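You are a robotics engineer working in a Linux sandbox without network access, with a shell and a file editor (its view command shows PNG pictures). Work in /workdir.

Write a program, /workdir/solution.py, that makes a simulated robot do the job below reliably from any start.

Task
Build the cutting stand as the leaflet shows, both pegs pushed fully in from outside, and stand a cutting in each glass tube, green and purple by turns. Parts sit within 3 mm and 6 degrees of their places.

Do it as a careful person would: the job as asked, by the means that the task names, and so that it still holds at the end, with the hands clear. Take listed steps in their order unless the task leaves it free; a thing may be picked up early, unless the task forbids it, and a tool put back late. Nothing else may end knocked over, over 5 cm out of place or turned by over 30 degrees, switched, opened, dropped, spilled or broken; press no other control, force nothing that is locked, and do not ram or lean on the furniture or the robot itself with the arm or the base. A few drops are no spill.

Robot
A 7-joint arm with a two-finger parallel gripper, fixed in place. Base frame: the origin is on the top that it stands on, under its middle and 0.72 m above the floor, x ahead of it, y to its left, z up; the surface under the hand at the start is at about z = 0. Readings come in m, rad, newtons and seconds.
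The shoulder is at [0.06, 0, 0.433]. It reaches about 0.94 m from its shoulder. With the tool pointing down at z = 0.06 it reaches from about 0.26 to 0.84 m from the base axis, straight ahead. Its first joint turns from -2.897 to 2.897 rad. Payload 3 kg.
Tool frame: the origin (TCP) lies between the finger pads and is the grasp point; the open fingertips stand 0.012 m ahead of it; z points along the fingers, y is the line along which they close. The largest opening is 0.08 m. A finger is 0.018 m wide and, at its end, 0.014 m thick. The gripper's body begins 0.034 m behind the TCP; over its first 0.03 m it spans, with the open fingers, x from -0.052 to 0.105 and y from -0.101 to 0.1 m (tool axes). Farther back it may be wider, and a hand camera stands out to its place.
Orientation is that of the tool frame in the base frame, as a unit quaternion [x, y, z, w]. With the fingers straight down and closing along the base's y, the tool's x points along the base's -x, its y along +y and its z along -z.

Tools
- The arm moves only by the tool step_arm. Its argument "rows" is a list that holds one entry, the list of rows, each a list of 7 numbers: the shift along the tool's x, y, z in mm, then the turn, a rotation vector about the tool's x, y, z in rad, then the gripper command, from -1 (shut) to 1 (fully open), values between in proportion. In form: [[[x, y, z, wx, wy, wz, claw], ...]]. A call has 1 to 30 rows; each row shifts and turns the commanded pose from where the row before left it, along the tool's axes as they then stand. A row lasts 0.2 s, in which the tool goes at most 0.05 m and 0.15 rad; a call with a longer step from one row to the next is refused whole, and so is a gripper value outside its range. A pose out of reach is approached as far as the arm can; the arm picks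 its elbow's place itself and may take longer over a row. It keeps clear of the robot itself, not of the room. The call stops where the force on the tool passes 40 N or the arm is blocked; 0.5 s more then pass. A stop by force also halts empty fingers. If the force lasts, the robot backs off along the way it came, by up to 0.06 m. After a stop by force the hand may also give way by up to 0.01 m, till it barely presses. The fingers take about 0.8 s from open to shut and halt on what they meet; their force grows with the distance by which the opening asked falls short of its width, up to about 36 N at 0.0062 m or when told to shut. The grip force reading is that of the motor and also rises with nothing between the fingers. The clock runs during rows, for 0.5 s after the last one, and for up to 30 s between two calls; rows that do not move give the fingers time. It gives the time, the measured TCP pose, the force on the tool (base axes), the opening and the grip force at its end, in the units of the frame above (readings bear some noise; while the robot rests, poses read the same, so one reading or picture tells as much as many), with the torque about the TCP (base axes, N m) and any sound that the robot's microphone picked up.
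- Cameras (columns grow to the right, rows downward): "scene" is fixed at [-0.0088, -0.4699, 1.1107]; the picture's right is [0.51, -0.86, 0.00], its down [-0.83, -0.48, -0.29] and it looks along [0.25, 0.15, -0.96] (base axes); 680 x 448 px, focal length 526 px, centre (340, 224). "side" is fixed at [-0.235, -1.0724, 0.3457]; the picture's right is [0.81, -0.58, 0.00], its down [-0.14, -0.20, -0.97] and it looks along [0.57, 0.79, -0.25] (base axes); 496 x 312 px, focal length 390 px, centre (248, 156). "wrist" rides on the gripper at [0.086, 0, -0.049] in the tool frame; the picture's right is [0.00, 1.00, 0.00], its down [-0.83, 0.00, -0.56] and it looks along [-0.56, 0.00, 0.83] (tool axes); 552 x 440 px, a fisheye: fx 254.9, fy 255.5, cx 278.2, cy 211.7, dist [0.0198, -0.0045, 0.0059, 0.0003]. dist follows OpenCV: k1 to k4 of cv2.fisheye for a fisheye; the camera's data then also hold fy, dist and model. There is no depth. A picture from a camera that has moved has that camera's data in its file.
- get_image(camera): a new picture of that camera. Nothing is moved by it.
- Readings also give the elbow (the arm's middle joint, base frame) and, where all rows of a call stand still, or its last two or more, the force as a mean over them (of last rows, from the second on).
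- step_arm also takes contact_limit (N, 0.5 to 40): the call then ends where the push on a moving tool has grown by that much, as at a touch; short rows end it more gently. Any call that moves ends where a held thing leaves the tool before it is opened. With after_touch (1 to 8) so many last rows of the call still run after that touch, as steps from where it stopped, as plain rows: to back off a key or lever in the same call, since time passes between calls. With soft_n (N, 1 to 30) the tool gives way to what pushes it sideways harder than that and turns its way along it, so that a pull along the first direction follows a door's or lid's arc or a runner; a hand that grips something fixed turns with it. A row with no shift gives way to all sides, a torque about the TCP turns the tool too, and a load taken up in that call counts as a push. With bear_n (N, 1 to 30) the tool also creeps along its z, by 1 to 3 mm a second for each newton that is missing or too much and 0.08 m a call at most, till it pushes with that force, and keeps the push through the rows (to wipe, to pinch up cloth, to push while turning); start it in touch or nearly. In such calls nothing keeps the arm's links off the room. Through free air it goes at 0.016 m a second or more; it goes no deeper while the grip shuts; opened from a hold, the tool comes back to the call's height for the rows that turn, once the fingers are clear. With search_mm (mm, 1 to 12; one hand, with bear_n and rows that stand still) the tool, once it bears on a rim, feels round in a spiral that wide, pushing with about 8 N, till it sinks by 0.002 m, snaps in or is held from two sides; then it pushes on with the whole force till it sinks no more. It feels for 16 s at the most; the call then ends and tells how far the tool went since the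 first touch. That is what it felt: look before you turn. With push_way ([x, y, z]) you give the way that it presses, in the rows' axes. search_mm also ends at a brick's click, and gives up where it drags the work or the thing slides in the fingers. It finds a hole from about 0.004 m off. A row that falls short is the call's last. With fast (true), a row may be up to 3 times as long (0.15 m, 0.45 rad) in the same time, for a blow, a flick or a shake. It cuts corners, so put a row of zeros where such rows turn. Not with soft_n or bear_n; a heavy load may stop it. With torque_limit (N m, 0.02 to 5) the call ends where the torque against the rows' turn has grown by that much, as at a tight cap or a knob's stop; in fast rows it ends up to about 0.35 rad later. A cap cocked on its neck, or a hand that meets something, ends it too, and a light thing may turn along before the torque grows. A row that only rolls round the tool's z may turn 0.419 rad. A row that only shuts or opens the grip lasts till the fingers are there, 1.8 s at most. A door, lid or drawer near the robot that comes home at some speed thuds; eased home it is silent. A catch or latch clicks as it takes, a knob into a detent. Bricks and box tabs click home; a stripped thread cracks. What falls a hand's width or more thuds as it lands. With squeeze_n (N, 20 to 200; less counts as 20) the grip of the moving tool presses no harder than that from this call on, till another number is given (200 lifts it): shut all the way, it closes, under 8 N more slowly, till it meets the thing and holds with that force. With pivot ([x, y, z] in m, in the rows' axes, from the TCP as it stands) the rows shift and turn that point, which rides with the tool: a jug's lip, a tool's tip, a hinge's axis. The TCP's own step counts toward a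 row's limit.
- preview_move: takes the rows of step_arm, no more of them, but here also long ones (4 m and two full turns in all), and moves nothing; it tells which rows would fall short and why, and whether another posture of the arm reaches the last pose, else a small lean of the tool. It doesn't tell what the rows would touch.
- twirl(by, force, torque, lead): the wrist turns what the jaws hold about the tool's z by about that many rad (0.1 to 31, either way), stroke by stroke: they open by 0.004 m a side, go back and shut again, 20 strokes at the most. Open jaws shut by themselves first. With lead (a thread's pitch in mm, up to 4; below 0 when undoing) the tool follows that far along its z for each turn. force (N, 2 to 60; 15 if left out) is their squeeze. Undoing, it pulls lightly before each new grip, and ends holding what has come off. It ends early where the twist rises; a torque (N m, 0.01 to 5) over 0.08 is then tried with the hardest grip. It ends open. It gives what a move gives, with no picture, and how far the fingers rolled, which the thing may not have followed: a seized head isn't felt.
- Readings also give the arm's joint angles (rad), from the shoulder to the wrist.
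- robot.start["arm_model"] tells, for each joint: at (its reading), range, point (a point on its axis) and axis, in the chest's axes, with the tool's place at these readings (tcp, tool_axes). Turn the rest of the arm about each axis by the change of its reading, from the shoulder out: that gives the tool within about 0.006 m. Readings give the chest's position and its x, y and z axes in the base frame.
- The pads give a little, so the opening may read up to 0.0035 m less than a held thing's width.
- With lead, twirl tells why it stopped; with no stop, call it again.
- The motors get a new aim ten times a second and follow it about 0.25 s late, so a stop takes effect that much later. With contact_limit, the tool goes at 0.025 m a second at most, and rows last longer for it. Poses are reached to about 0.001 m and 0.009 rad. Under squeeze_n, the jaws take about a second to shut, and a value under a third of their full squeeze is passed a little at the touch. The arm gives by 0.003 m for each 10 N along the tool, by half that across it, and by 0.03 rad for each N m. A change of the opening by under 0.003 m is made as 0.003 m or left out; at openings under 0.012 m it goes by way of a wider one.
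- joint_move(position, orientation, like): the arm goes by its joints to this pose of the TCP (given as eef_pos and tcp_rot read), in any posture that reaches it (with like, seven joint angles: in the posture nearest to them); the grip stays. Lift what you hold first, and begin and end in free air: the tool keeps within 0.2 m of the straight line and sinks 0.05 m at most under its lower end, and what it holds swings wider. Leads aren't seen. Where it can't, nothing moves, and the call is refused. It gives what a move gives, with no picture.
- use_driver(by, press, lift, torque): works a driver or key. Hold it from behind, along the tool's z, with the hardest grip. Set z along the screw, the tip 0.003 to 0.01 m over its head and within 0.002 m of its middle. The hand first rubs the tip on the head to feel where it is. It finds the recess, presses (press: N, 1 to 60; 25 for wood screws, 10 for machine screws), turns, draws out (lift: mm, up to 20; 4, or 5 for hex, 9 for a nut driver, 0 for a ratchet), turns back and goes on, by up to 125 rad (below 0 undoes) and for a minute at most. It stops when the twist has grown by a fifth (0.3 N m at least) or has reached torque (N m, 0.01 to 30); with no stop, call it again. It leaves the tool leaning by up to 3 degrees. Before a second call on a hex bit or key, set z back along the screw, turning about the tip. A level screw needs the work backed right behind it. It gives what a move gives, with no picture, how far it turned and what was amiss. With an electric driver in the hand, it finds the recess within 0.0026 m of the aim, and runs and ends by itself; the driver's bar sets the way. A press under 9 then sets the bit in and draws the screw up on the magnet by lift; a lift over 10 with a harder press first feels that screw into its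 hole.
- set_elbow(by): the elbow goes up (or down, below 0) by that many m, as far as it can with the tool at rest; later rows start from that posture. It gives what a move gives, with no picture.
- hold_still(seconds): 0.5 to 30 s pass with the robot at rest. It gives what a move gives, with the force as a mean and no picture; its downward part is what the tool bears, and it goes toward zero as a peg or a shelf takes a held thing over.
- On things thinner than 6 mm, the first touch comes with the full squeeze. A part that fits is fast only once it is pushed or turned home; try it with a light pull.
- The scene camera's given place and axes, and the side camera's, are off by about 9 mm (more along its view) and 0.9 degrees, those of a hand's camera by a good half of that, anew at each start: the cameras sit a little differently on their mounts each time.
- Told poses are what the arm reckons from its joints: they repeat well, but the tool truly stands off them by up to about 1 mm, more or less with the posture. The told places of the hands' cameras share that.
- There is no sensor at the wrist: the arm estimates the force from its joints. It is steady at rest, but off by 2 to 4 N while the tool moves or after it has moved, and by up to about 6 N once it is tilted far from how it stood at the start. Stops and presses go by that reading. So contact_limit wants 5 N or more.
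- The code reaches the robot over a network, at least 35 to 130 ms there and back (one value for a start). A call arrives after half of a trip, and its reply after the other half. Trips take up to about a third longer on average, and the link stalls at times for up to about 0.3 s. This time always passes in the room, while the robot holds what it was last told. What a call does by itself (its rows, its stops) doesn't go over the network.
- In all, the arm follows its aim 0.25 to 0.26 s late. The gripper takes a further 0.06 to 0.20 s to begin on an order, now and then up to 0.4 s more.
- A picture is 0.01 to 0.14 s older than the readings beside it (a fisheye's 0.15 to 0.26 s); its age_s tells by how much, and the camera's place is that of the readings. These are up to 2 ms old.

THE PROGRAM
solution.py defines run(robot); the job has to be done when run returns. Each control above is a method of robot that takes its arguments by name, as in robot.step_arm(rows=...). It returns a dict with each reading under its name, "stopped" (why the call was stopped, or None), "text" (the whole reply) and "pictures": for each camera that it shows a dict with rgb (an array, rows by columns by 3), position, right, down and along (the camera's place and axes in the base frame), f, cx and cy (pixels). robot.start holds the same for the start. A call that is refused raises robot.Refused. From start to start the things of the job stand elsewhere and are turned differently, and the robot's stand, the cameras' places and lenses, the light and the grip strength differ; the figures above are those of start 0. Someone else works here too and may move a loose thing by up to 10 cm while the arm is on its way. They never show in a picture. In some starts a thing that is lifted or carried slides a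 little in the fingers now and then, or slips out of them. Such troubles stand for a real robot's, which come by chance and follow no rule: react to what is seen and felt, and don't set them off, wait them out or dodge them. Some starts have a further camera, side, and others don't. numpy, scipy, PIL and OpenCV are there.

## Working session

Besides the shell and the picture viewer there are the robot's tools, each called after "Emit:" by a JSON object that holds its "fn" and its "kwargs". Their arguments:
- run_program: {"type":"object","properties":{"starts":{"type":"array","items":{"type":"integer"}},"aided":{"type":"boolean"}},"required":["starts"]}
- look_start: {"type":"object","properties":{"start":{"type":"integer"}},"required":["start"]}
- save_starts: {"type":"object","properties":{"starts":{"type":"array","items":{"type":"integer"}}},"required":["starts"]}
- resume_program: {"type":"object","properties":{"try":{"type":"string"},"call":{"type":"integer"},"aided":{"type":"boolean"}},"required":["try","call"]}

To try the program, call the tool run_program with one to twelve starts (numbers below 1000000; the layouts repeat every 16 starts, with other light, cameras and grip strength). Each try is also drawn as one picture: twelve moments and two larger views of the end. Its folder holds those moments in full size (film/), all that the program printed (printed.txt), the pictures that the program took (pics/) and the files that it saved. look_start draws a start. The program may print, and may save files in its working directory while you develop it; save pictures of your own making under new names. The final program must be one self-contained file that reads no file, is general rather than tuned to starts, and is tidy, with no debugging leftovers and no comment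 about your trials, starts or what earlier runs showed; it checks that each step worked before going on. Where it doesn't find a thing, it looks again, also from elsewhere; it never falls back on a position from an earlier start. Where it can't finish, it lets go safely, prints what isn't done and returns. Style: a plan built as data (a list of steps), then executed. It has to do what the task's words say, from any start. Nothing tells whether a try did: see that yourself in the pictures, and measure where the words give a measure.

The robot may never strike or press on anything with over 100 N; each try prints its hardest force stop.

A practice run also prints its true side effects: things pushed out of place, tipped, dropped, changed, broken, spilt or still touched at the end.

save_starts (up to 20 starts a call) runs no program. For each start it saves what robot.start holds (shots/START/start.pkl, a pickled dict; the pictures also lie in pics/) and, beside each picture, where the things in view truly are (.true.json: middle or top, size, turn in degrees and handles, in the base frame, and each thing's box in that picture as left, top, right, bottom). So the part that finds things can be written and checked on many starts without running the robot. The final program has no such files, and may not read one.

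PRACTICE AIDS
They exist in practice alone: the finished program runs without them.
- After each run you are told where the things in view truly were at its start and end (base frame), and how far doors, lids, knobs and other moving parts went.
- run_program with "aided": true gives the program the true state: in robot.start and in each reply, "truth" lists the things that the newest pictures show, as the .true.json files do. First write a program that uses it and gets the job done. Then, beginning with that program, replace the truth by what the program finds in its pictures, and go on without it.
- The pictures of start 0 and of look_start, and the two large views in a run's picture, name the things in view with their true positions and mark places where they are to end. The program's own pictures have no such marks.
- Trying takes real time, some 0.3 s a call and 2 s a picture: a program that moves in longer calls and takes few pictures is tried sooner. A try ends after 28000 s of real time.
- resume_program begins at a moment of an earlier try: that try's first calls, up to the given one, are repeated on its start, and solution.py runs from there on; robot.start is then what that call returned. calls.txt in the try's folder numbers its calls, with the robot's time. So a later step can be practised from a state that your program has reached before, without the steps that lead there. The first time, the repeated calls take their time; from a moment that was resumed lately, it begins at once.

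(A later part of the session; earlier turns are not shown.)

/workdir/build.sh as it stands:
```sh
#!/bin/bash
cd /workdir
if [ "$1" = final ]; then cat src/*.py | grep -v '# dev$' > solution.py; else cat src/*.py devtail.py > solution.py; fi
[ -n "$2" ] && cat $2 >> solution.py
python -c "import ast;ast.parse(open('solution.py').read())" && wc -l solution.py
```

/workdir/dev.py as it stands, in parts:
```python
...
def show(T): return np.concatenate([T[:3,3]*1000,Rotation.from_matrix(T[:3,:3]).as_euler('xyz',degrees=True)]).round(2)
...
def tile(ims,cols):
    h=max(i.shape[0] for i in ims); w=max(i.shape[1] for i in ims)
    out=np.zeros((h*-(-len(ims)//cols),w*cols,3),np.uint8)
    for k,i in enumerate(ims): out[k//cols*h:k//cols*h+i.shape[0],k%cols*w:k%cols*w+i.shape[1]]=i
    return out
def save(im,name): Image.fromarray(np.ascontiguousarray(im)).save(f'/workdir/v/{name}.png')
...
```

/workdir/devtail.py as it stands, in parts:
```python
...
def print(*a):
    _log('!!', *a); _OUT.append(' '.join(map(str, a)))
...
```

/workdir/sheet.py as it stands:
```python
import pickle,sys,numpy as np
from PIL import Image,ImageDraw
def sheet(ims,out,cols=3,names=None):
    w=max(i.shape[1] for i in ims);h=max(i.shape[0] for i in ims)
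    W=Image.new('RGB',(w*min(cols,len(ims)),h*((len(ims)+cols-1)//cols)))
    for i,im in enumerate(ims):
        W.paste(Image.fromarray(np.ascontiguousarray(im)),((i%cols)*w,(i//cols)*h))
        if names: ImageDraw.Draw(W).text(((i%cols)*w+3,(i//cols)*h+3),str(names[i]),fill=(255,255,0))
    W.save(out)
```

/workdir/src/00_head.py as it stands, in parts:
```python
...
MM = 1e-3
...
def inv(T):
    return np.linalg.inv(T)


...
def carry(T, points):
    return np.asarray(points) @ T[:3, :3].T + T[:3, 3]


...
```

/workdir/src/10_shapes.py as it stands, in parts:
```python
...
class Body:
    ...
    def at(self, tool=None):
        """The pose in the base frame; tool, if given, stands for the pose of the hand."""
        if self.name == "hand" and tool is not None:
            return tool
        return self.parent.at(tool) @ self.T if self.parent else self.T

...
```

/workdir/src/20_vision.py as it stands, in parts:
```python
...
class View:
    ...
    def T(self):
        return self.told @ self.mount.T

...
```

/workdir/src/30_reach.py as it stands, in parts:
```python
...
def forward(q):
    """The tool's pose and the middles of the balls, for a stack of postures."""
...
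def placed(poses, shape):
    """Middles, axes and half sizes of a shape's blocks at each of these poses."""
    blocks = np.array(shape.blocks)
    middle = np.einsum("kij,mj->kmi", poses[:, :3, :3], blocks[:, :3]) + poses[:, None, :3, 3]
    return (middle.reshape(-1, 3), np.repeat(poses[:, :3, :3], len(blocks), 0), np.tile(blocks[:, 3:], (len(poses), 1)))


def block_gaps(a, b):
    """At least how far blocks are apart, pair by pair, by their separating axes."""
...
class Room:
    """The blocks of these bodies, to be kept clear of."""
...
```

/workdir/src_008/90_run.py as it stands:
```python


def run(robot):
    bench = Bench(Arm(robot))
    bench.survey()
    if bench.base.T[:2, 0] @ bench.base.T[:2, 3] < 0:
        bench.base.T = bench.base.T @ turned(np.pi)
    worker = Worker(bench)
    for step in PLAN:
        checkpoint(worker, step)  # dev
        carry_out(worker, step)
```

View /workdir/v/p.png

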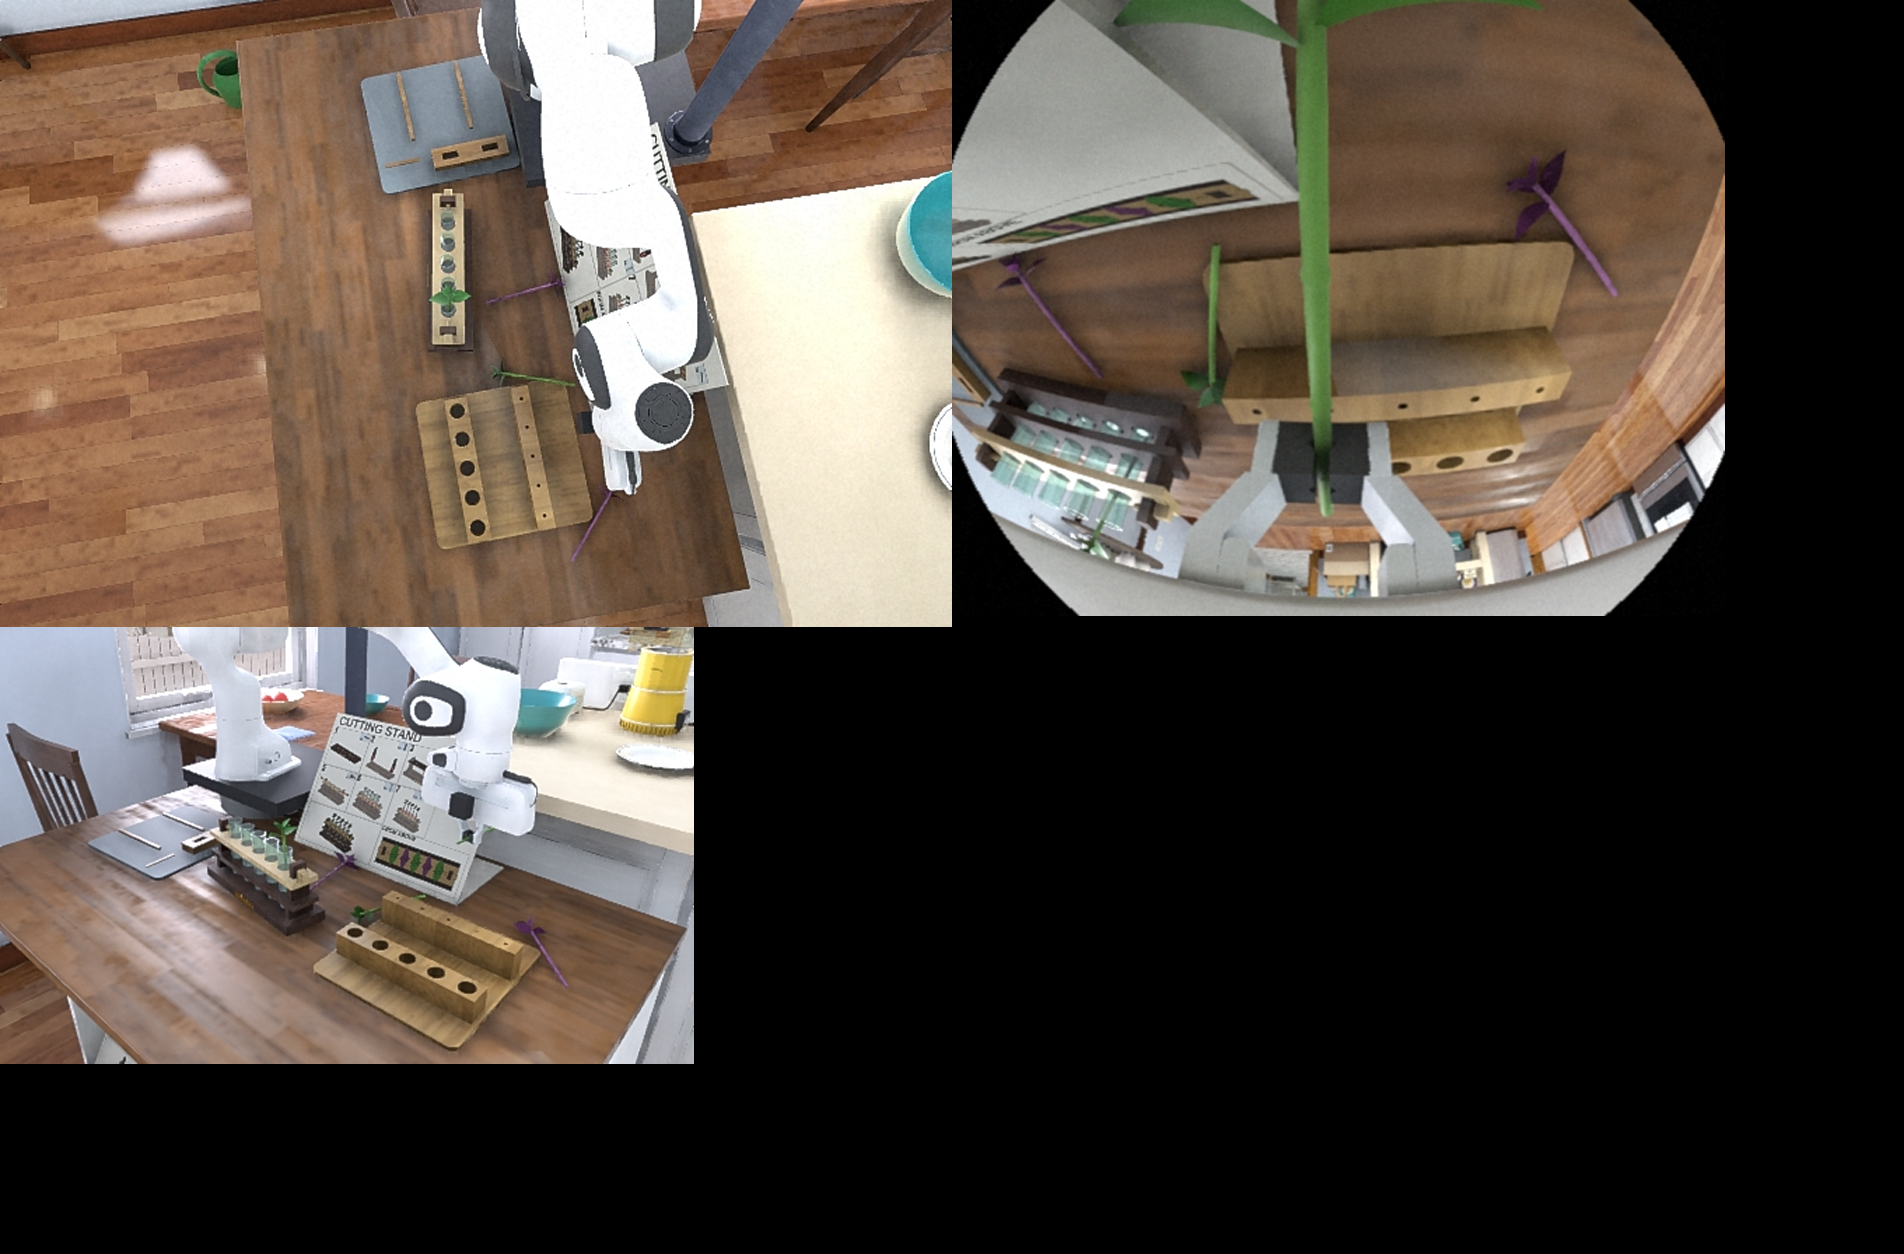

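```bash
cd /workdir && cat > /tmp/x.py <<'EOF'
def _run(robot):
    q0=np.array(robot.start['joint angles']); q1=np.array([0.565,0.152,0.023,2.129,-0.01,0.873,0])
    for s in (0.04,0.08,0.14,0.25,0.5,1):
        q=q0+s*(q1-q0); T=forward(q)[0]
        r=robot.joint_move(position=T[:3, 3].tolist(), like=q.tolist(), orientation=Rotation.from_matrix(T[:3, :3]).as_quat().tolist())
        _bi.print(s,r['time_s'],r['joint angles'],r['stopped'],r['force'])
        robot.get_image(camera='side'); robot.get_image(camera='wrist')
EOF
./build.sh dev /tmp/x.py
```

```text
2958 solution.py
```

Emit:
{"fn": "resume_program", "kwargs": {"try": "073_start30038", "call": 502}}

```text
start 30038: the program ran to its end; ended at 888 s after 18 calls; force stops 0; side effects: cs cutting2 broken; cs cutting2 is still touched; picture: runs/077_start30038/film.png
truly, at the start (base frame, m): cutting stand base middle [0.314, 0.353, 0.011], turned 82.0 degrees; stand end middle [0.196, 0.102, 0.067], turned 94.0 degrees; cross peg middle [0.392, 0.113, 0.015], turned -57.0 degrees; stand end middle [0.275, 0.107, 0.067], turned 94.0 degrees; cross peg middle [0.347, 0.11, 0.015], turned -57.0 degrees; lower rail middle [0.286, 0.017, 0.02], turned -176.0 degrees; top rail middle [0.291, -0.07, 0.02], turned -176.0 degrees; glass tube middle [0.338, 0.603, 0.066], turned 91.0 degrees; mint cutting middle [0.192, 0.564, 0.013], turned 66.0 degrees; glass tube middle [0.337, 0.653, 0.066], turned 91.0 degrees; inch plant cutting middle [0.269, 0.783, 0.012], turned -165.0 degrees; glass tube middle [0.336, 0.703, 0.066], turned 91.0 degrees; mint cutting middle [0.071, 0.669, 0.013], turned -105.0 degrees; glass tube middle [0.335, 0.753, 0.066], turned 91.0 degrees; inch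 plant cutting middle [0.131, 0.83, 0.008], turned -52.0 degrees; glass tube middle [0.334, 0.803, 0.066], turned 91.0 degrees
truly, at the end (base frame, m): cutting stand base middle [0.42, 0.298, 0.011], turned 25.0 degrees; stand end middle [0.527, 0.347, 0.063], turned 25.0 degrees; cross peg middle [0.529, 0.348, 0.106], turned -65.0 degrees; lower rail middle [0.419, 0.298, 0.051], turned -155.0 degrees; top rail middle [0.42, 0.298, 0.093], turned -155.0 degrees; mint cutting middle [0.267, 0.576, 0.013], turned 30.0 degrees; glass tube middle [0.492, 0.333, 0.075], turned -47.0 degrees; mint cutting middle [0.509, 0.298, 0.296], turned 133.0 degrees; inch plant cutting middle [0.131, 0.83, 0.008], turned -52.0 degrees; mint cutting middle [0.496, 0.335, 0.102], turned -120.0 degrees; cutting stand leaflet middle [0.265, 0.342, 0.099], turned 25.0 degrees
0.04 879.3 [1.138, 0.756, 0.365, 1.728, -0.445, 0.747, 1.791] None [-0.4, -1.0, 0.0]
0.08 880.4 [1.129, 0.728, 0.333, 1.744, -0.398, 0.75, 1.703] None [-1.7, -0.7, -0.4]
0.14 881.5 [1.096, 0.691, 0.311, 1.768, -0.367, 0.757, 1.588] None [-2.5, 1.0, -1.0]
0.25 883.3 [1.031, 0.618, 0.267, 1.819, -0.328, 0.763, 1.393] None [0.7, 3.0, -1.2]
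0.5 885.4 [0.862, 0.466, 0.201, 1.92, -0.23, 0.806, 0.93] None [0.7, -1.2, -0.3]
1 887.6 [0.529, 0.152, 0.059, 2.131, -0.016, 0.871, 0.0] None [-1.2, -0.7, -0.7]
0 messages; last:  real 36
```

```bash
cd /workdir && ./build.sh final; ./py - <<'EOF'
from dev import *
fs=sorted(glob.glob('runs/077_start30038/pics/*.png'))
ims=[np.array(Image.open(f).convert('RGB')) for f in fs[0:8:2]+fs[1:8:2]]
save(tile(ims,4),'p')
EOF
```

```text
2874 solution.py
```

View /workdir/v/p.png

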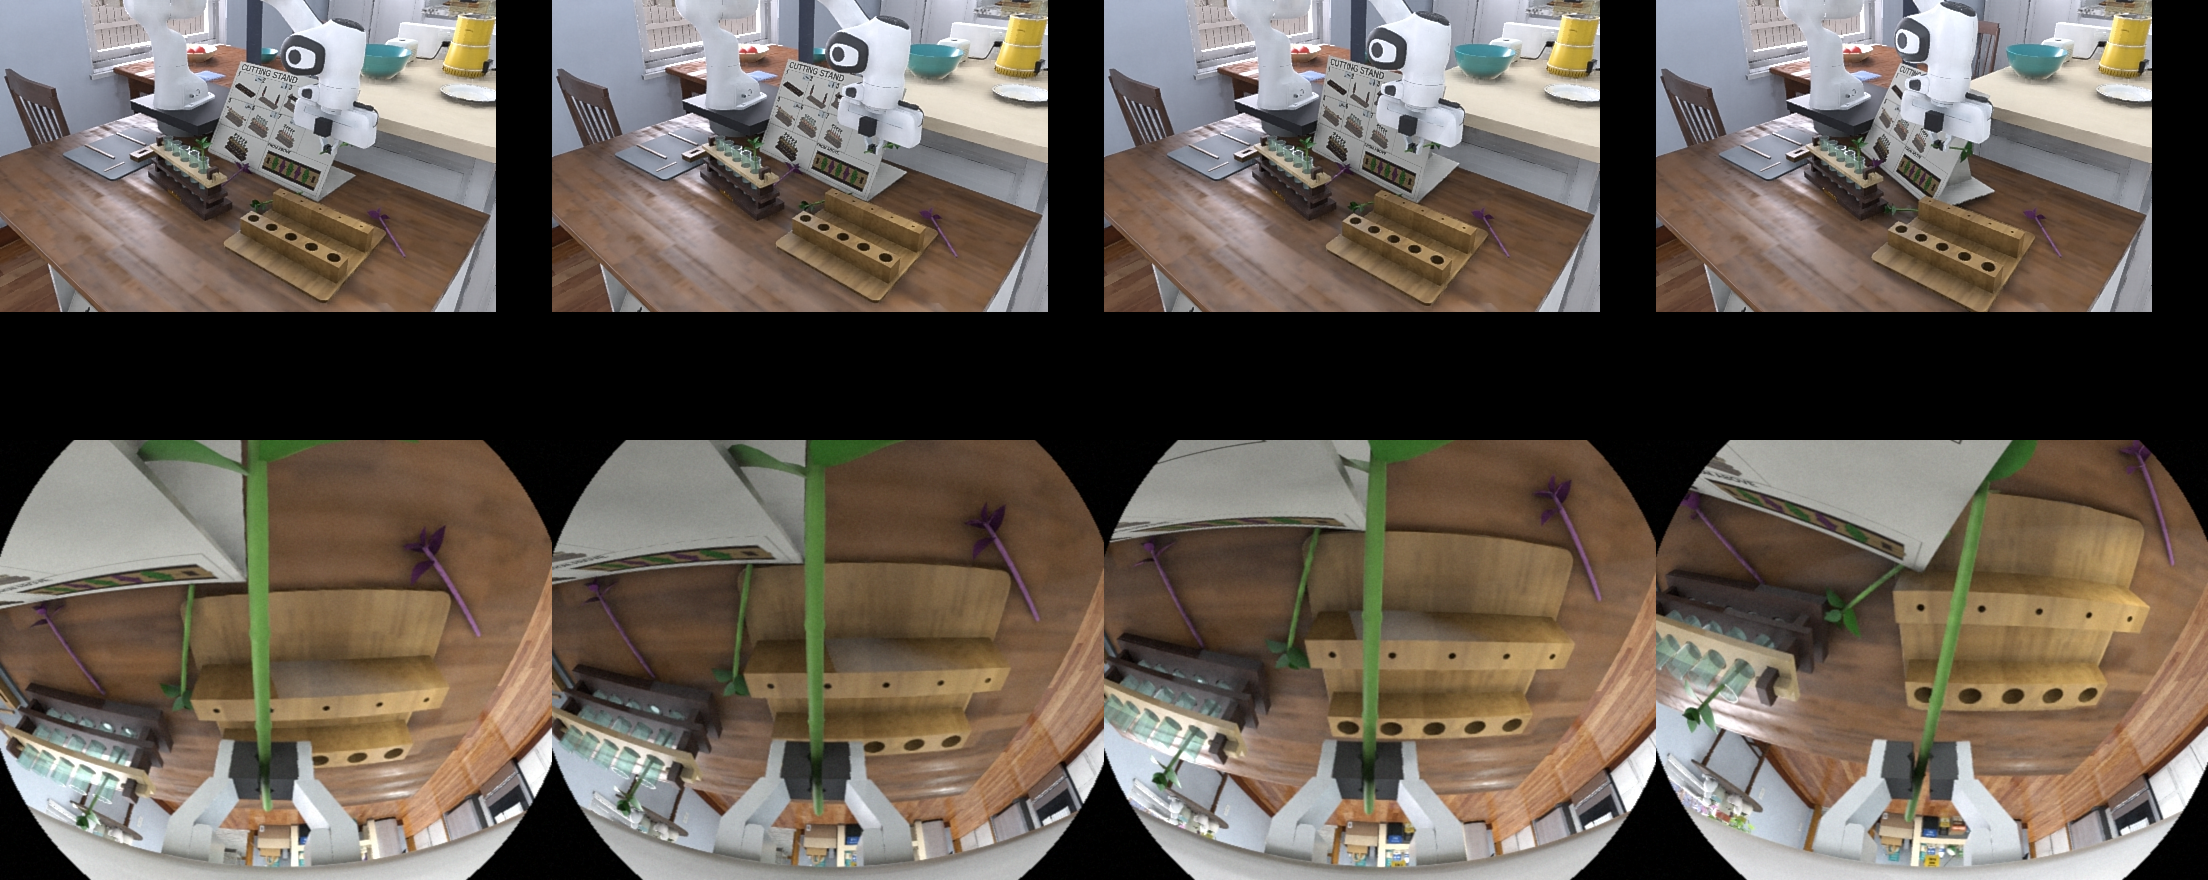

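```bash
cd /workdir && grep -n -B3 -A14 "def cutting_shape" src/10_shapes.py; cat src/25_plants.py; cat >> t107.py <<'EOF'
    print(show(part.at()), show(part.T))
    q0=np.array([1.176, 0.778, 0.363, 1.712, -0.445, 0.737, 1.855]); print(show(forward(q0)[0]))
    lf=Room([b.leaflet])
    for s in np.arange(0,0.1,0.005):
        T=forward(q0+s*(q1-q0))[0]@part.T
        m,a,h=placed(T[None],part.shape)
        print(round(s,3),(block_gaps((m,a,h),[np.repeat(c,len(m),0) for c in lf.blocks])*1000).round(1), carry(inv(b.leaflet.T)@T,np.array([[0,-34,132],[0,34,132],[0,0,157]])*MM).ravel()*1000)
EOF
./py t107.py | tail -23
```

```text
203-    return s.solid([-TUBE_RADIUS, -TUBE_RADIUS, 0], [TUBE_RADIUS, TUBE_RADIUS, TUBE_LENGTH])
204-
205-
206:def cutting_shape():
207-    """Origin at the cut end, z along the stem, y along the wide pair of leaves."""
208-    s = Shape(opaque=False).solid([-STEM_RADIUS, -STEM_RADIUS, 0], [STEM_RADIUS, STEM_RADIUS, LEAF_AT])
209-    s.solid([-10, -22, LEAF_AT], [10, 22, LEAF_AT + 12]).solid([-4, -34, LEAF_AT + 5], [4, 34, LEAF_AT + 12])
210-    return s.solid([-16, -10, LEAF_AT + 13], [16, 10, STEM_LENGTH])
211-
212-
213-def sheet_shape(half, low, high):
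214-    """A flat sheet with rounded corners."""
215-    s = Shape(10.0).solid([-half, low, 0], [half, high, SHEET])
216-    for y, side in ((low, -1), (high, 1)):
217-        s.line([15 - half, y, SHEET], [half - 15, y, SHEET], [0, side, 1])
218-        s.line([side * half, low + 15, SHEET], [side * half, high - 15, SHEET], [side, 0, 1])
219-    return s
220-


# ---------------------------------------------------------------- cuttings in pictures

LEAVES = np.array([(0, 8, 134), (0, 14, 137), (0, 20, 139), (0, 26, 139), (0, 30, 139), (5, 14, 137), (-5, 14, 137),
                   (3, 22, 139), (-3, 22, 139), (6, -2, 146), (11, -3.5, 149), (0, 6, 153), (0, 0, 142), (0, 0, 150)]) * MM
LEAVES = np.concatenate([LEAVES, LEAVES * [-1, -1, 1]])
SPINE = np.outer(np.arange(1.5, 128, 4), EZ) * MM
BARE = np.array([(0, 0, -7), (0, 0, -4), (0, 0, -1.5), (0, 0, 166)]) * MM     # just past its two ends
HALO = Shape().solid([-6, -6, -4], [6, 6, 130]).solid([-15, -37, 125], [15, 37, 147]).solid([-19, -16, 140], [19, 16, 163])
PRINTED_PLANTS = Shape().solid([25, -1, 22], [178, 1, 70])
MIDDLE = pose(STEM_LENGTH / 2 * MM * EZ)
OTHER = {"green": "purple", "purple": "green"}


def broad(image, size):
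    """The image without its bright features narrower than this."""
    return cv2.morphologyEx(image, cv2.MORPH_OPEN, cv2.getStructuringElement(cv2.MORPH_ELLIPSE, (size | 1, size | 1)))


@functools.lru_cache(32)
def tint(view, colour):
    """How green or how purple each pixel is, from 0 to 1."""
    red, green, blue = cv2.split(cv2.GaussianBlur(view.rgb, (0, 0), 0.6) + 8)
    sign, most = (1, 0.12) if colour == "green" else (-1, 0.05)
    lead = sign * (3 * green - 1.5 * (red + blue)) / (red + green + blue)
    return np.clip((lead - broad(cv2.medianBlur(lead, 5), 15).clip(-0.06, most) - 0.07) / 0.2, 0, 1)


@functools.lru_cache(16)
def foliage(view):
    """How much each pixel is covered by a plant, from 0 to 1."""
    return cv2.dilate(np.maximum(tint(view, "green"), tint(view, "purple")), np.ones((3, 3), np.uint8))


def tinted(view, colour, points, bodies):
    """Which points show in this colour, and which show at all: plants of the other colour hide them too."""
    pixels = view.project(points)
    hit = sample(cv2.dilate(tint(view, colour), np.ones((3, 3), np.uint8)), pixels) > 0.4
    shown = view.shows(points, bodies) & (hit | (sample(tint(view, OTHER[colour]), pixels) < 0.3))
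    return hit & shown, shown


def likeness(cutting, changes, views):
    """How much the views show of a cutting after each of these changes of its pose, summed over its points."""
    total = np.zeros(len(changes))
    for view in views:
        poses, image = cutting.at(view.tool) @ changes, tint(view, cutting.colour)
        spine, leaves, bare = (points @ poses[:, :3, :3].transpose(0, 2, 1) + poses[:, None, :3, 3]
                               for points in (SPINE, LEAVES, BARE))
        side = STEM_RADIUS * MM * unit(np.cross(poses[:, None, :3, 2], spine - view.eye))
        marks = [(leaves, 0.8), (bare, -0.7)] + [(spine + k * side, weight) for k, weight in
                                                 ((-2.1, -0.25), (-0.45, 0.5), (0.45, 0.5), (2.1, -0.25))]
        for points, weight in marks:
            pixels = view.project(points)
            total += weight * (sample(image, pixels) * view.inside(pixels, 0)).sum(1)
    return total


def twirls(shifts):
    """Changes of a cutting's pose: each roll about its stem, with each of these shifts along it, in mm."""
    return mixes([0, 0, list(shifts)], [0, 0, steps(80, 20)])


@functools.lru_cache(None)
def leanings():
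    """Poses that a cutting may take in a tube, from the one in which it stands upright in the middle."""
    x, y, a, b, lift, roll = np.random.default_rng(0).uniform(-1, 1, (6, 2500))
    foot, rim = np.column_stack([6 * x, 6 * y, 30 * lift ** 4]) * MM, np.column_stack([9 * a, 9 * b, 0 * a]) * MM
    return pose(foot, np.cross(EZ, rim - foot) / (TUBE_LENGTH * MM)) @ turned(roll * np.pi / 2)


def cutting_match(cutting, views, bodies):
    points = np.concatenate([SPINE, LEAVES[::2]])
    hits, shown = np.sum([tinted(v, cutting.colour, carry(cutting.at(v.tool), points), bodies) for v in views], (0, 2))
    return Match(hits / max(shown, 1), int(shown))


def fit_cutting(cutting, views, bodies, wide, about=MIDDLE):
    """Moves a cutting to where the views show it; wide tells how far off it may be, in the axes of about."""
    draw = np.random.default_rng(0)
    mean, scatter = np.zeros(6), np.diag(wide)
    for _ in range(14):
        tries = mean + draw.normal(size=(140, 6)) @ scatter.T
        changes = about @ pose(tries[:, :3], tries[:, 3:]) @ inv(about)
        best = tries[np.argsort(0.15 * ((tries / wide) ** 2).sum(1) - likeness(cutting, changes, views))[:20]]
        scatter = np.linalg.cholesky(0.7 * (best - mean).T @ (best - mean) / len(best) + 0.3 * scatter @ scatter.T)
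        mean = best.mean(0)
    cutting.T = cutting.T @ about @ pose(mean[:3], mean[3:]) @ inv(about)
    return cutting_match(cutting, views, bodies)


def stem_shows(cutting, views, bodies, least):
    """Whether a cutting's stem shows in its colour in four of five views where it should, and in so many at least."""
    hits, shown = np.array([np.sum(tinted(v, cutting.colour, carry(cutting.at(v.tool), SPINE), bodies), 1) for v in views]).T
    plain = (hits >= 0.65 * shown)[shown >= 8]
    return plain.sum() >= max(least, 0.79 * len(plain))


def stem_points(colour, views, bodies, centre, reach):
    """Points within reach of a centre where the views agree on a thin thing of this colour, and which views do."""
    points, stems = [], []
    page = inv(next(body for body in bodies if body.name == "leaflet").T)
    for view in views:
        distance, image = np.linalg.norm(centre - view.eye), tint(view, colour)
        thin = image - broad(image, int(3 + 3 * STEM_RADIUS * MM * view.focal[0] / max(distance - 0.08, 0.06)))
        pixels = np.argwhere(thin > 0.2)[:, ::-1]
        printed = PRINTED_PLANTS.hides(carry(page, view.eye), carry(page, view.eye + 2 * view.rays(pixels)))
        thin[tuple(pixels[printed].T[::-1])] = 0
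        stems.append(cv2.dilate(thin, np.ones((2, 2), np.uint8)))
        pixels = np.argwhere(thin > 0.45)[:, ::-1]
        pixels = thinned(pixels[view.inside(pixels)], 2500)
        along = np.arange(max(distance - reach, 0.05), distance + reach, 0.003)
        cloud = (view.eye + view.rays(pixels)[:, None] * along[:, None]).reshape(-1, 3)
        points.append(cloud[(np.abs(cloud[:, 2] - 0.09) < 0.092) & (np.linalg.norm(cloud - centre, axis=1) < reach)])
    points = np.unique(np.round(np.concatenate(points) / 0.002), axis=0) * 0.002
    hits = np.array([sample(thin, view.project(points)) > 0.35 for view, thin in zip(views, stems)])
    points, hits = points[hits.sum(0) >= 2], hits[:, hits.sum(0) >= 2]
    coloured, shown = np.stack([tinted(view, colour, points, bodies) for view in views], 1)
    likely = ((hits & shown).sum(0) >= 2) & (coloured.sum(0) >= 0.74 * shown.sum(0))
    return points[likely], (hits & shown)[:, likely].T


def stem_through(points, votes):
    """A pose whose z axis runs along the best straight row among the points, with its origin in the row's middle."""
    a, b = points[np.random.default_rng(len(points)).choice(len(points), (2, 6000), p=votes ** 3 / sum(votes ** 3))]
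    apart = np.abs(np.linalg.norm(b - a, axis=1) - 0.085) < 0.055
    points, votes = thinned(points, 3000), thinned(votes, 3000)
    most, best = 24, None
    for start, end in zip(a[apart][:700], b[apart]):
        offsets = points - (start + end) / 2
        along = offsets @ unit(end - start)
        near = ((offsets ** 2).sum(1) - along ** 2 < 0.0025 ** 2) & (np.abs(along) < 0.1)
        filled = np.zeros(41)
        np.maximum.at(filled, np.round(along[near] / 0.005).astype(int) + 20, votes[near])
        if filled.sum() > most:
            most, best = filled.sum(), points[near]
    if best is None:
        return None
    axes = np.linalg.svd(best - best.mean(0), full_matrices=False)[2]
    return frame(best.mean(0) + axes[0] * np.percentile((best - best.mean(0)) @ axes[0], [0, 100]).mean(), axes[0], axes[1])


def find_cuttings(colour, views, bodies, centre, reach, likely=()):
    """The cuttings of a colour that the views show near a centre; likely are poses to try first."""
    (points, hits), found, likely = stem_points(colour, views, bodies, centre, reach), [], list(likely)
    slides = np.concatenate([pose(turn=flip * np.pi * EX) @ inv(MIDDLE) @ twirls(range(-52, 53, 4)) for flip in (0, 1)])
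    for _ in range(len(likely) + 8):
        if likely:
            line, ways = likely.pop(0), [twirls([0])]
        else:
            line = stem_through(points, hits.sum(1)) if len(points) > 10 else None
            ways = [slides, twirls(range(-16, 17, 2))]
            if line is None:
                break
        cutting = Body(f"{colour} cutting", cutting_shape(), line, kind="cutting", colour=colour)
        for changes in ways:
            cutting.T = cutting.T @ changes[likeness(cutting, changes, views).argmax()]
            match = fit_cutting(cutting, views, bodies, spread([1.2, 1.2, 2], [1.5, 1.5, 10]))
        own = np.linalg.norm(carry(inv(cutting.T), points)[:, :2], axis=1) < 0.003
        distinct = own.sum() > 20 or len(ways) == 1 and stem_shows(cutting, views, bodies, 3)
        if match.share > 0.78 and match.count > 20 * len(views) and distinct:
            found.append(cutting)
            back = inv(cutting.T)
            for index, view in enumerate(views):
                hits[:, index] &= ~HALO.hides(carry(back, view.eye), carry(back, 3 * points - 2 * view.eye))
        left = (hits.sum(1) >= 2) & (np.linalg.norm(carry(inv(line), points)[:, :2], axis=1) > 0.004)
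        points, hits = points[left], hits[left]
    return found
[ 526.23  309.81  337.   -179.77   -0.71 -145.95] [(np.str_('table'), np.float64(30.0)), (np.str_('table'), np.float64(30.0))] [0.03]
[150.49 661.07  10.83  85.9   67.98 -98.06] [ -40.4     0.      7.98 -100.52  -67.84  -80.23]
[ 109.05  663.68  158.46 -179.81    2.38  175.71]
0.0 [25.   4.1  3.9 13.2] [268.522  -7.742 157.078 205.615 -14.981 181.862 239.748   9.829 182.461]
0.005 [24.2  3.4  6.8 12. ] [267.439 -10.593 156.332 204.531 -18.053 181.048 238.57    6.887 181.67 ]
0.01 [23.4  6.3  9.6 10.9] [266.342 -13.442 155.59  203.434 -21.123 180.239 237.377   3.945 180.883]
0.015 [23.3  9.2 12.5 10.1] [265.23  -16.291 154.852 202.323 -24.192 179.434 236.171   1.004 180.1  ]
0.02 [26.2 12.  15.4  9.2] [264.104 -19.137 154.118 201.199 -27.26  178.634 234.951  -1.936 179.322]
0.025 [29.  14.9 18.2  8.3] [262.962 -21.982 153.387 200.061 -30.326 177.837 233.717  -4.875 178.548]
0.03 [31.9 17.7 21.   7.3] [261.807 -24.825 152.661 198.91  -33.39  177.045 232.469  -7.812 177.778]
0.035 [34.7 20.5 23.9  6.4] [260.637 -27.667 151.938 197.745 -36.452 176.258 231.208 -10.749 177.012]
0.04 [37.5 23.3 26.7  7.5] [259.453 -30.506 151.22  196.567 -39.513 175.475 229.932 -13.684 176.251]
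0.045 [40.3 26.1 29.4 10.3] [258.254 -33.343 150.506 195.376 -42.571 174.696 228.643 -16.617 175.494]
0.05 [43.1 28.9 32.2 13.1] [257.041 -36.179 149.795 194.171 -45.628 173.922 227.341 -19.549 174.742]
0.055 [45.8 31.7 35.  15.8] [255.813 -39.012 149.089 192.953 -48.682 173.152 226.024 -22.48  173.995]
0.06 [48.6 34.4 37.7 18.6] [254.572 -41.842 148.388 191.721 -51.734 172.387 224.694 -25.408 173.252]
0.065 [51.3 37.1 40.4 21.3] [253.316 -44.671 147.69  190.477 -54.784 171.627 223.35  -28.335 172.514]
0.07 [54.  39.8 43.1 24. ] [252.046 -47.497 146.997 189.219 -57.831 170.871 221.993 -31.26  171.781]
0.075 [56.7 42.5 45.8 26.7] [250.761 -50.32  146.309 187.947 -60.875 170.12  220.623 -34.183 171.052]
0.08 [59.4 45.2 48.5 29.4] [249.463 -53.141 145.624 186.663 -63.917 169.374 219.238 -37.104 170.328]
0.085 [62.  47.9 51.1 32. ] [248.151 -55.959 144.945 185.366 -66.956 168.633 217.841 -40.022 169.609]
0.09 [64.6 50.5 53.8 34.7] [246.824 -58.774 144.27  184.055 -69.992 167.896 216.43  -42.938 168.895]
0.095 [67.4 53.1 56.4 37.3] [245.483 -61.586 143.599 182.731 -73.025 167.164 215.005 -45.852 168.186]
```

```bash
cd /workdir && cat src/80_job.py src/90_run.py; grep -E "^ *\[(44[0-9]|45[0-9])\]" runs/073_start30038/log.txt | cut -c1-200
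```

```text
# ---------------------------------------------------------------- building the stand

# A mouth that a part's tips have to get into, in mm: how far before the part's place it lies, how far before it the
# part is lined up, how far past it the part is then sent, how far past it a tip must get to count as in, and the play
# in the two directions across the way. Where the play is least, the tries are set off along a spiral with this stride.
# With feel, a tip that bears on the rim feels round for the mouth. A part that sticks at an optional gate is left there.
Gate = collections.namedtuple("Gate", "mouth hover plunge passed play stride tries feel optional", defaults=[False] * 2)
PECKS = [0.6 * np.sqrt(k) * heading(2.4 * k)[:2] for k in [0, *range(20)]]
PEG_TILT = spot(24, 0, 0) @ pose(turn=3 * DEG * EY) @ spot(-24, 0, 0)       # head up, as the end leans under the push
PRESSES = [(1.4, 6), (1.8, 8), (2.2, 10)]   # mm: a peg that stands out farther than this is pushed this far past its place
GLASS = Shape().solid([-93, -13, 0], [93, 13, TUBE_LENGTH - 3])     # the row of tubes, behind which a stem fades


def posed(goal, tips, shifts, lead):
    """The goal, turned and shifted so that its tips are off by these shifts; the leading tip exactly so."""
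    points = carry(goal, tips)
    span = points[-1] - points[0]
    turn = np.cross(span, shifts[-1] - shifts[0]) / max(span @ span, 1e-9)
    return pose(points[lead] + shifts[lead], turn) @ pose(-points[lead]) @ goal


def seat_of(step, kind, base):
    """The poses in which a part fills a step's place, and the way there, in the base frame."""
    if kind == "peg":
        turns = pose(turn=np.outer(np.arange(4) * np.pi / 2, EX))
    else:
        turns = turned(np.arange(0, 360, 15 if kind == "tube" else 180) * DEG)

    def rigid(grip):
        return base @ step.place @ turns, np.zeros(len(turns))

    def dropped(grip):
        """A cutting is let go with the fingers over the tube's rim, and best with its wide leaves across the stand."""
        low = grip.T[2, 3] / MM - fingertip(np.arccos(-grip.T[2, 2]) / DEG)
        ups, yaws = (a.ravel() for a in np.meshgrid(max(TUBE_LENGTH + 2 - low, 0) + np.array([0, 25]),
                                                    np.arange(24) * 15 * DEG - np.arctan2(-grip.T[0, 1], grip.T[1, 1])))
        return base @ step.place @ pose(np.outer(ups * MM, EZ), np.outer(yaws, EZ)), ups / 40 + 1.5 * np.sin(yaws) ** 2

    return Seat(dropped if kind == "cutting" else rigid, list(np.array(step.way) * MM @ base[:3, :3].T))


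@functools.lru_cache(None)
def pushes():
    """Poses of the shut hand, in a peg's axes, in which a fingertip lies against its head."""
    found = []
    for yaw, tilt, roll in itertools.product(range(0, 360, 90), range(-15, 61, 15), steps(45, 15)):
        T = pose(turn=-tilt * DEG * EY) @ frame((0, 0, 0), -EZ, heading(yaw * DEG))
        corners = carry(T, FINGERTIPS)
        T = moved(T, np.array([-16 + 10 * min(tilt * DEG, 0), 0, -3.5 * (tilt <= 0)]) * MM - corners[np.argmax(corners[:, 0])] * [1, 0, 1])
        found.append(Grip(pose(turn=roll * DEG * EX) @ T, 0.0, 0.0, 0.0))
    return found


class Builder(Handler):
    """The actions that the plan is made of."""

    def __init__(self, bench):
        super().__init__(bench)
        self.fumbles = 0        # how often the part in the hand has failed to go in
        self.pressed = set()    # the pegs that have been pressed home

    def survey(self, step):
        self.bench.survey()
        self.missed += [part for part in self.bench.parts if part not in self.bench.bodies]

    def make_room(self, step):
        """Slides the base or the tray a little if it stands too near to something for the hand to work there."""
        self.tidy_up()
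        body = getattr(self.bench, step.part)
        for _ in range(2):
            slide = Planner(self.bench, body).elbow_room(self.origin(body), step.place)
            if slide:
                self.drag(body, slide)
                self.tidy_up()

    def put_back(self, step):
        """Slides the board back if it has been moved far."""
        board = self.bench.board
        for _ in range(4):
            self.tidy_up()
            if board not in self.bench.bodies and not self.bench.search(board):
                raise Trouble("the board is nowhere to be seen")
            slide = Planner(self.bench, board).way_back(self.origin(board))
            if slide is None:
                return
            self.drag(board, slide)
        raise Trouble("the board doesn't go back")

    def occupant(self, step):
        """The part that has been put at a step's place, if any."""
        return next((part for part, home in self.homes.items()
                     if part.name == step.part and np.linalg.norm((home - step.place)[:3, 3]) < 0.015), None)

    def misses(self, goal):
        """How far the held part's tips are from where they'd be at a goal, in the base's axes."""
        tips = np.array(TIPS[self.part.kind]) * MM
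        return carry(inv(self.stand) @ self.part.at(), tips) - carry(goal, tips)

    def tool_for(self, goal):
        """The tool's pose that has the held part at a goal in the base's axes."""
        return self.base.T @ goal @ inv(self.part.T)

    def line_up_at(self, goal, lead, axis, tolerances):
        """Brings the held part to a goal in free air, till the picture shows its leading tip there."""
        tip, axes = np.array(TIPS[self.part.kind][lead]) * MM, self.base.T[:3, :3]
        for _ in range(3):
            self.arm.land(self.tool_for(goal), carry(self.part.T, tip), axes @ axis, tolerances @ axes.T)
            self.measure()
            note("  before", self.misses(goal).ravel() / MM)  # dev
            if np.linalg.norm(tolerances @ self.misses(goal)[lead]) < 1.6:
                break

    def advance(self, T):
        """Glides to a pose, or till a touch. A cutting, among leaves that give, goes on for as long as it gets farther."""
        while True:
            left = gap(self.arm.T, T)[0]
            if self.glide([T], 7):
                return True
            if self.part.kind != "cutting" or gap(self.arm.T, T)[0] > left - 0.002:
                return False

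    def feed(self, goal, axis, gate, aside):
        """Gets the held part's tips through a gate, one after the other. aside keeps where each of them went in."""
        tips = np.array(TIPS[self.part.kind]) * MM
        across = np.array([v for v in np.eye(3) if abs(v @ axis) < 0.5])
        tolerances = across / (0.55 * MM * np.array(gate.play))[:, None]
        strides = np.equal(gate.play, min(gate.play)) * gate.stride * MM
        stroke, centres = (gate.hover + gate.plunge) * MM, aside.copy()
        pecks = [iter(PECKS[:gate.tries]) for _ in tips]
        while (waiting := self.misses(goal) @ axis > (gate.mouth - gate.passed) * MM).any():
            lead = np.argmin(np.linalg.norm(carry(self.part.T, tips), axis=1) + ~waiting)
            peck = next(pecks[lead], None)
            if peck is None and gate.optional:
                return
            if peck is None:
                raise Trouble(f"the {self.part.name} doesn't go in")
            aside[lead] = centres[lead] + strides * peck @ across
            heights = (gate.mouth + gate.hover) * MM + stroke * np.where(waiting, np.arange(len(tips)) != lead, -1)
            before = posed(goal, tips, aside + np.outer(heights, axis), lead)
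            note("  gate", gate.mouth, "tip", lead, aside[lead] / MM)  # dev
            self.line_up_at(before, lead, axis, tolerances)
            inward = -self.base.T[:3, :3] @ axis
            if not self.advance(moved(self.arm.aim, stroke * inward)) and gate.feel:
                self.arm.feel(inward)
            self.measure()
            note("  inside", self.misses(moved(goal, gate.mouth * MM * axis)).ravel() / MM)  # dev

    def send_home(self, goal, axis, gates):
        """Feeds the held part through the gates, and on to its goal as far as it goes without force."""
        tips = np.array(TIPS[self.part.kind]) * MM
        aside = np.zeros_like(tips)
        if self.part.kind == "tube":
            self.line_up_at(moved(goal, (CUP_DEPTH + TOP_SEAT + RAIL_THICK + 5) * MM * EZ), 0, axis, np.array([EX, EY]) / (0.6 * MM))
            self.sink((self.base.T @ goal)[2, 3])
            return
        for _ in range(4):
            for gate in gates:
                self.feed(goal, axis, gate, aside)
            if self.part.kind == "peg" or (self.misses(goal) @ axis).max() < 1.5 * MM:
                return
            if self.part.kind == "cutting":
                self.advance(moved(self.arm.aim, -(self.misses(goal)[0] @ axis) * EZ))
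                if self.arm.T[2, 3] < (BASE_TOP + TUBE_LENGTH + 50) * MM:       # from here it slides the rest of the way
                    return
                break
            self.arm.aim = blend(self.arm.aim, self.arm.T, 0.4)
            self.glide([self.tool_for(posed(goal, tips, aside, 0))], 7)
            self.measure()
            note("  home", self.misses(goal).ravel() / MM)  # dev
        if (self.misses(goal) @ axis).max() > 0.006:
            raise Trouble(f"the {self.part.name} doesn't go all the way down")

    def install(self, step):
        """Puts a part in its place, unless one sits there already."""
        self.tidy_up()
        if self.base not in self.bench.bodies and not self.bench.search(self.base):
            raise Trouble("the stand is nowhere to be seen")
        if self.occupant(step):
            self.inspect(self.occupant(step), step)
            return
        kind = next(part.kind for part in self.bench.parts if part.name == step.part)
        seat = seat_of(step, kind, self.base.T)
        if self.part and self.fumbles > (self.part.kind in ("end", "rail")):
            self.park(seat if self.part.name == step.part else None)
        self.fumbles *= self.part is not None
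        put = self.bring(step.part, seat)
        part, goal, way = self.part, inv(self.base.T) @ put.goal, np.array(step.way) * MM
        self.bench.go(put.q)
        self.find_stand()
        self.fumbles += 1
        if kind == "peg" and gap(inv(part.T), self.grip.T)[1] > 6 * DEG:
            raise Trouble("the peg has turned in the fingers")
        self.way_out = [self.tool_for(moved(goal, shift)) for shift in way[::-1]]
        self.glide(self.way_out[::-1], 10)
        axis = unit(way[-1])
        raised = (goal - step.place)[:3, 3] @ axis / MM
        tilt = step.place @ PEG_TILT @ inv(step.place) if kind == "peg" else np.eye(4)
        self.send_home(tilt @ goal, axis, [gate._replace(mouth=gate.mouth - raised) for gate in step.gates])
        self.release(put.retreat, self.base)
        self.homes[part] = moved(goal, -raised * MM * axis)
        self.pressed.discard(part)
        self.leave()
        self.inspect(part, step)

    def sight(self, part, axis):
        """Measures a part on the stand, which may stand out along an axis."""
        home, bench, views = self.homes[part], self.bench, []
        for _ in range(4):
            if views or part.kind in ("peg", "cutting"):
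                bench.go(bench.vantage(bench.outline(part), 0.2, views, steep=0.3, stem=self.base.T[:3, 0]))
            self.find_stand()
            views.append(self.view)
            if part.kind == "cutting":
                part.T = home
                part.T = home @ leanings()[likeness(part, leanings(), views[-2:]).argmax()]
                match = fit_cutting(part, views[-2:], bench.bodies + [Body("glass", GLASS, self.base.T)], spread(1, [0.7, 0.7, 8]))
            else:
                part.T, outs = home, inv(home) @ pose(np.outer(np.arange(45 if part.kind == "tube" else 25) * MM, axis)) @ home
                match, _ = track(part, home, PLAY[part.kind], outs, views[-1:], bench.bodies, doubt=0.1 * (part.kind != "peg"))
            note("  sight", part.name, match, show(inv(home) @ part.T))  # dev
            if match.count >= 10 and (match.share > 0.7 and len(views) > 1 if part.kind == "cutting" else match.share > 0.55):
                return
        raise self.lose(part, "doesn't show on the stand")

    def inspect(self, part, step):
        """Makes sure that a part sits in its place; a peg is pressed home."""
        axis, tips = unit(step.way[-1]), np.array(TIPS[part.kind]) * MM

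        def measured():
            self.sight(part, axis)
            return carry(part.T, tips) - carry(self.homes[part], tips)

        off = measured()
        if part.kind == "peg":
            for allowed, beyond in PRESSES:
                if (off[0] @ axis > allowed * MM or part not in self.pressed) and self.press(part, step, beyond * MM):
                    off = measured()
            if off[0] @ axis > 2.4 * MM:
                raise Trouble("the peg doesn't go fully in")
        elif part.kind != "cutting" and np.linalg.norm(off, axis=1).max() > 2.2 * MM:
            del self.homes[part]
            raise Trouble(f"the {part.name} doesn't sit right")

    def press(self, peg, step, beyond):
        """Pushes a peg in with a fingertip, if there is room. A head that hangs before the rail's end is lifted on the way."""
        axis = unit(step.way[-1])
        out = (peg.T - step.place)[:3, 3] @ axis
        start = [(out + 0.01) * axis + height * EZ for height in (0.035, 0)]
        seat = Seat(lambda grip: ([self.base.T @ step.place], [0.0]), list(start @ self.base.T[:3, :3].T))
        push, put = Planner(self.bench, peg).best_put(pushes(), seat)
        if put is None:
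            return False
        self.come(put.q, 0.0)
        self.find_stand()
        up = (out > 0.011) * 0.003 * EZ
        shifts = start + [(out - 0.003) * axis, (out - 0.004) * axis + up, up - beyond * axis]
        tools = [self.base.T @ moved(step.place, shift) @ push.T for shift in shifts]
        self.way_out = tools[1::-1]
        self.glide(tools, 10)
        self.pressed.add(peg)
        self.leave()
        return True


# ---------------------------------------------------------------- the plan

# A step: what it's called, its action, the part, the part's place in the base's axes, the way there as shifts in mm,
# and the gates on that way.
Step = collections.namedtuple("Step", "text action part place way gates", defaults=[None] * 4)


def slot(mouth, play):
    """The gate of a rail's slot."""
    return Gate(mouth, 3.5, 5.5, 3.6, play, min(play), 20)


LOCK_RAIL = [Step("peg fully in its end", Builder.install, "peg", spot(side * 123.9, 0, PEG_HEIGHT, 90 + 90 * side),
                  [(side * 34, 0, 35), (side * 34, 0, 0)],
                  [Gate(24, 4, 12, 3.5, (0.9, 0.9), 1.5, 7), Gate(14, 3, 16, 4, (0.9, 0.9), 0.9, 5, optional=True)])
             for side in (-1, 1)]
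STAND_CUTTINGS = [Step(f"{colour} cutting in tube {tube + 1}", Builder.install, f"{colour} cutting",
                       spot(-HOLES[tube], 0, 4 - CUP_DEPTH), [(0, 0, 135)], [Gate(TUBE_LENGTH - 4, 12, 20, 10, (4, 4), 5, 6)])
                  for tube, colour in enumerate(("green", "purple", "green", "purple", "green"))]

# The stages in their order; within a stage, a step that fails is tried again after the others.
PLAN = [
    [Step("survey of the table", Builder.survey)],
    [Step("room round the base", Builder.make_room, "base", [(-170, 0), (0, 0), (170, 0)])],
    [Step("end in the base", Builder.install, "end", spot(x, 0, 0), [(0, 0, 50)],
          [Gate(TENON, 3.5, 6, 4.5, (0.9, 0.9), 1.5, 5, feel=True)]) for x in (END_AT, -END_AT)],
    [Step("room round the tray", Builder.make_room, "tray", [(-112, -92), (-67, -92), (-40, 0), (40, 0), (-40, 87), (40, 87)])],
    [Step("lower rail on the ends", Builder.install, "lower rail", spot(0, 0, LOW_SEAT + 5), [(0, 0, 105)],
          [slot(END_TOP - LOW_SEAT, (0.55, 3)), slot(TOP_SEAT - LOW_SEAT, (2, 0.45))])],
    [Step("top rail on the ends", Builder.install, "top rail", spot(0, 0, TOP_SEAT + 5), [(0, 0, 63)],
          [slot(END_TOP - TOP_SEAT, (0.55, 1.5))])],
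    LOCK_RAIL,
    [Step(f"tube {tube + 1} in the stand", Builder.install, "tube", spot(-x, 0, -CUP_DEPTH), [(0, 0, 135)], [])
     for tube, x in enumerate(HOLES)],
    STAND_CUTTINGS,
    [Step("board back in its place", Builder.put_back)],
    LOCK_RAIL + STAND_CUTTINGS,
]
TRIES = 5


def work_through(stage, builder):
    """Carries out the steps of a stage; gives those that failed for good."""
    queue, failed = collections.deque((step, 1) for step in stage), []
    while queue:
        step, tries = queue.popleft()
        checkpoint(builder, step)  # dev
        try:
            step.action(builder, step)
        except builder.arm.mishaps as trouble:
            isinstance(trouble, Trouble) or print(_tb.format_exc())  # dev
            print(f"{step.text}: {trouble}")
            if tries < TRIES:
                queue.append((step, tries + 1))
            else:
                failed.append(step)
    return failed


def run(robot):
    builder = Builder(Bench(Arm(robot)))
    for index, stage in enumerate(PLAN):
        failed = work_through(stage, builder)
        if failed:
            builder.let_go()
            undone = failed + [step for later in PLAN[index + 1:-1] for step in later]
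            print("Not done: " + "; ".join(step.text for step in undone))
            break
    else:
        print("The stand is built, with a cutting in each tube.")
[444]     held 0.62 37 [ 2.86 -0.48 -0.8  -3.   -5.66 -1.16]
[444]     stand 0.0 0 False [314.05 352.99  21.57   0.03  -0.16  82.01] lean 0.0
[445]   gate 69.01951369157607 tip 0 [0. 0. 0.]
[446]       land [-0.08  0.01]
[447]     held 0.58 36 [ 2.86 -0.48 -0.8  -3.   -5.66 -1.16]
[447]     stand 0.87 31 False [314.33 353.25  21.68   0.     0.    81.73] lean 0.0
[447]   before [-0.92  0.24  0.09]
  [448] STOP row 3 touch F=[4.0, -3.0, 1.9]
[450]     held 0.63 35 [-2.05  1.98 -0.3  11.82 -0.11  2.77]
[450]     stand 0.73 122 False [314.37 353.3   21.55  -0.05  -0.08  81.76] lean -0.0
[450]   inside [ -7.36   7.49 -15.27]
  [451] STOP row 3 touch F=[3.7, -1.6, 1.7]
  [452] STOP row 2 touch F=[2.5, -1.6, 1.2]
  [453] STOP row 2 touch F=[3.0, -2.4, 0.4]
  [454] STOP row 2 touch F=[3.3, -2.2, 1.6]
```

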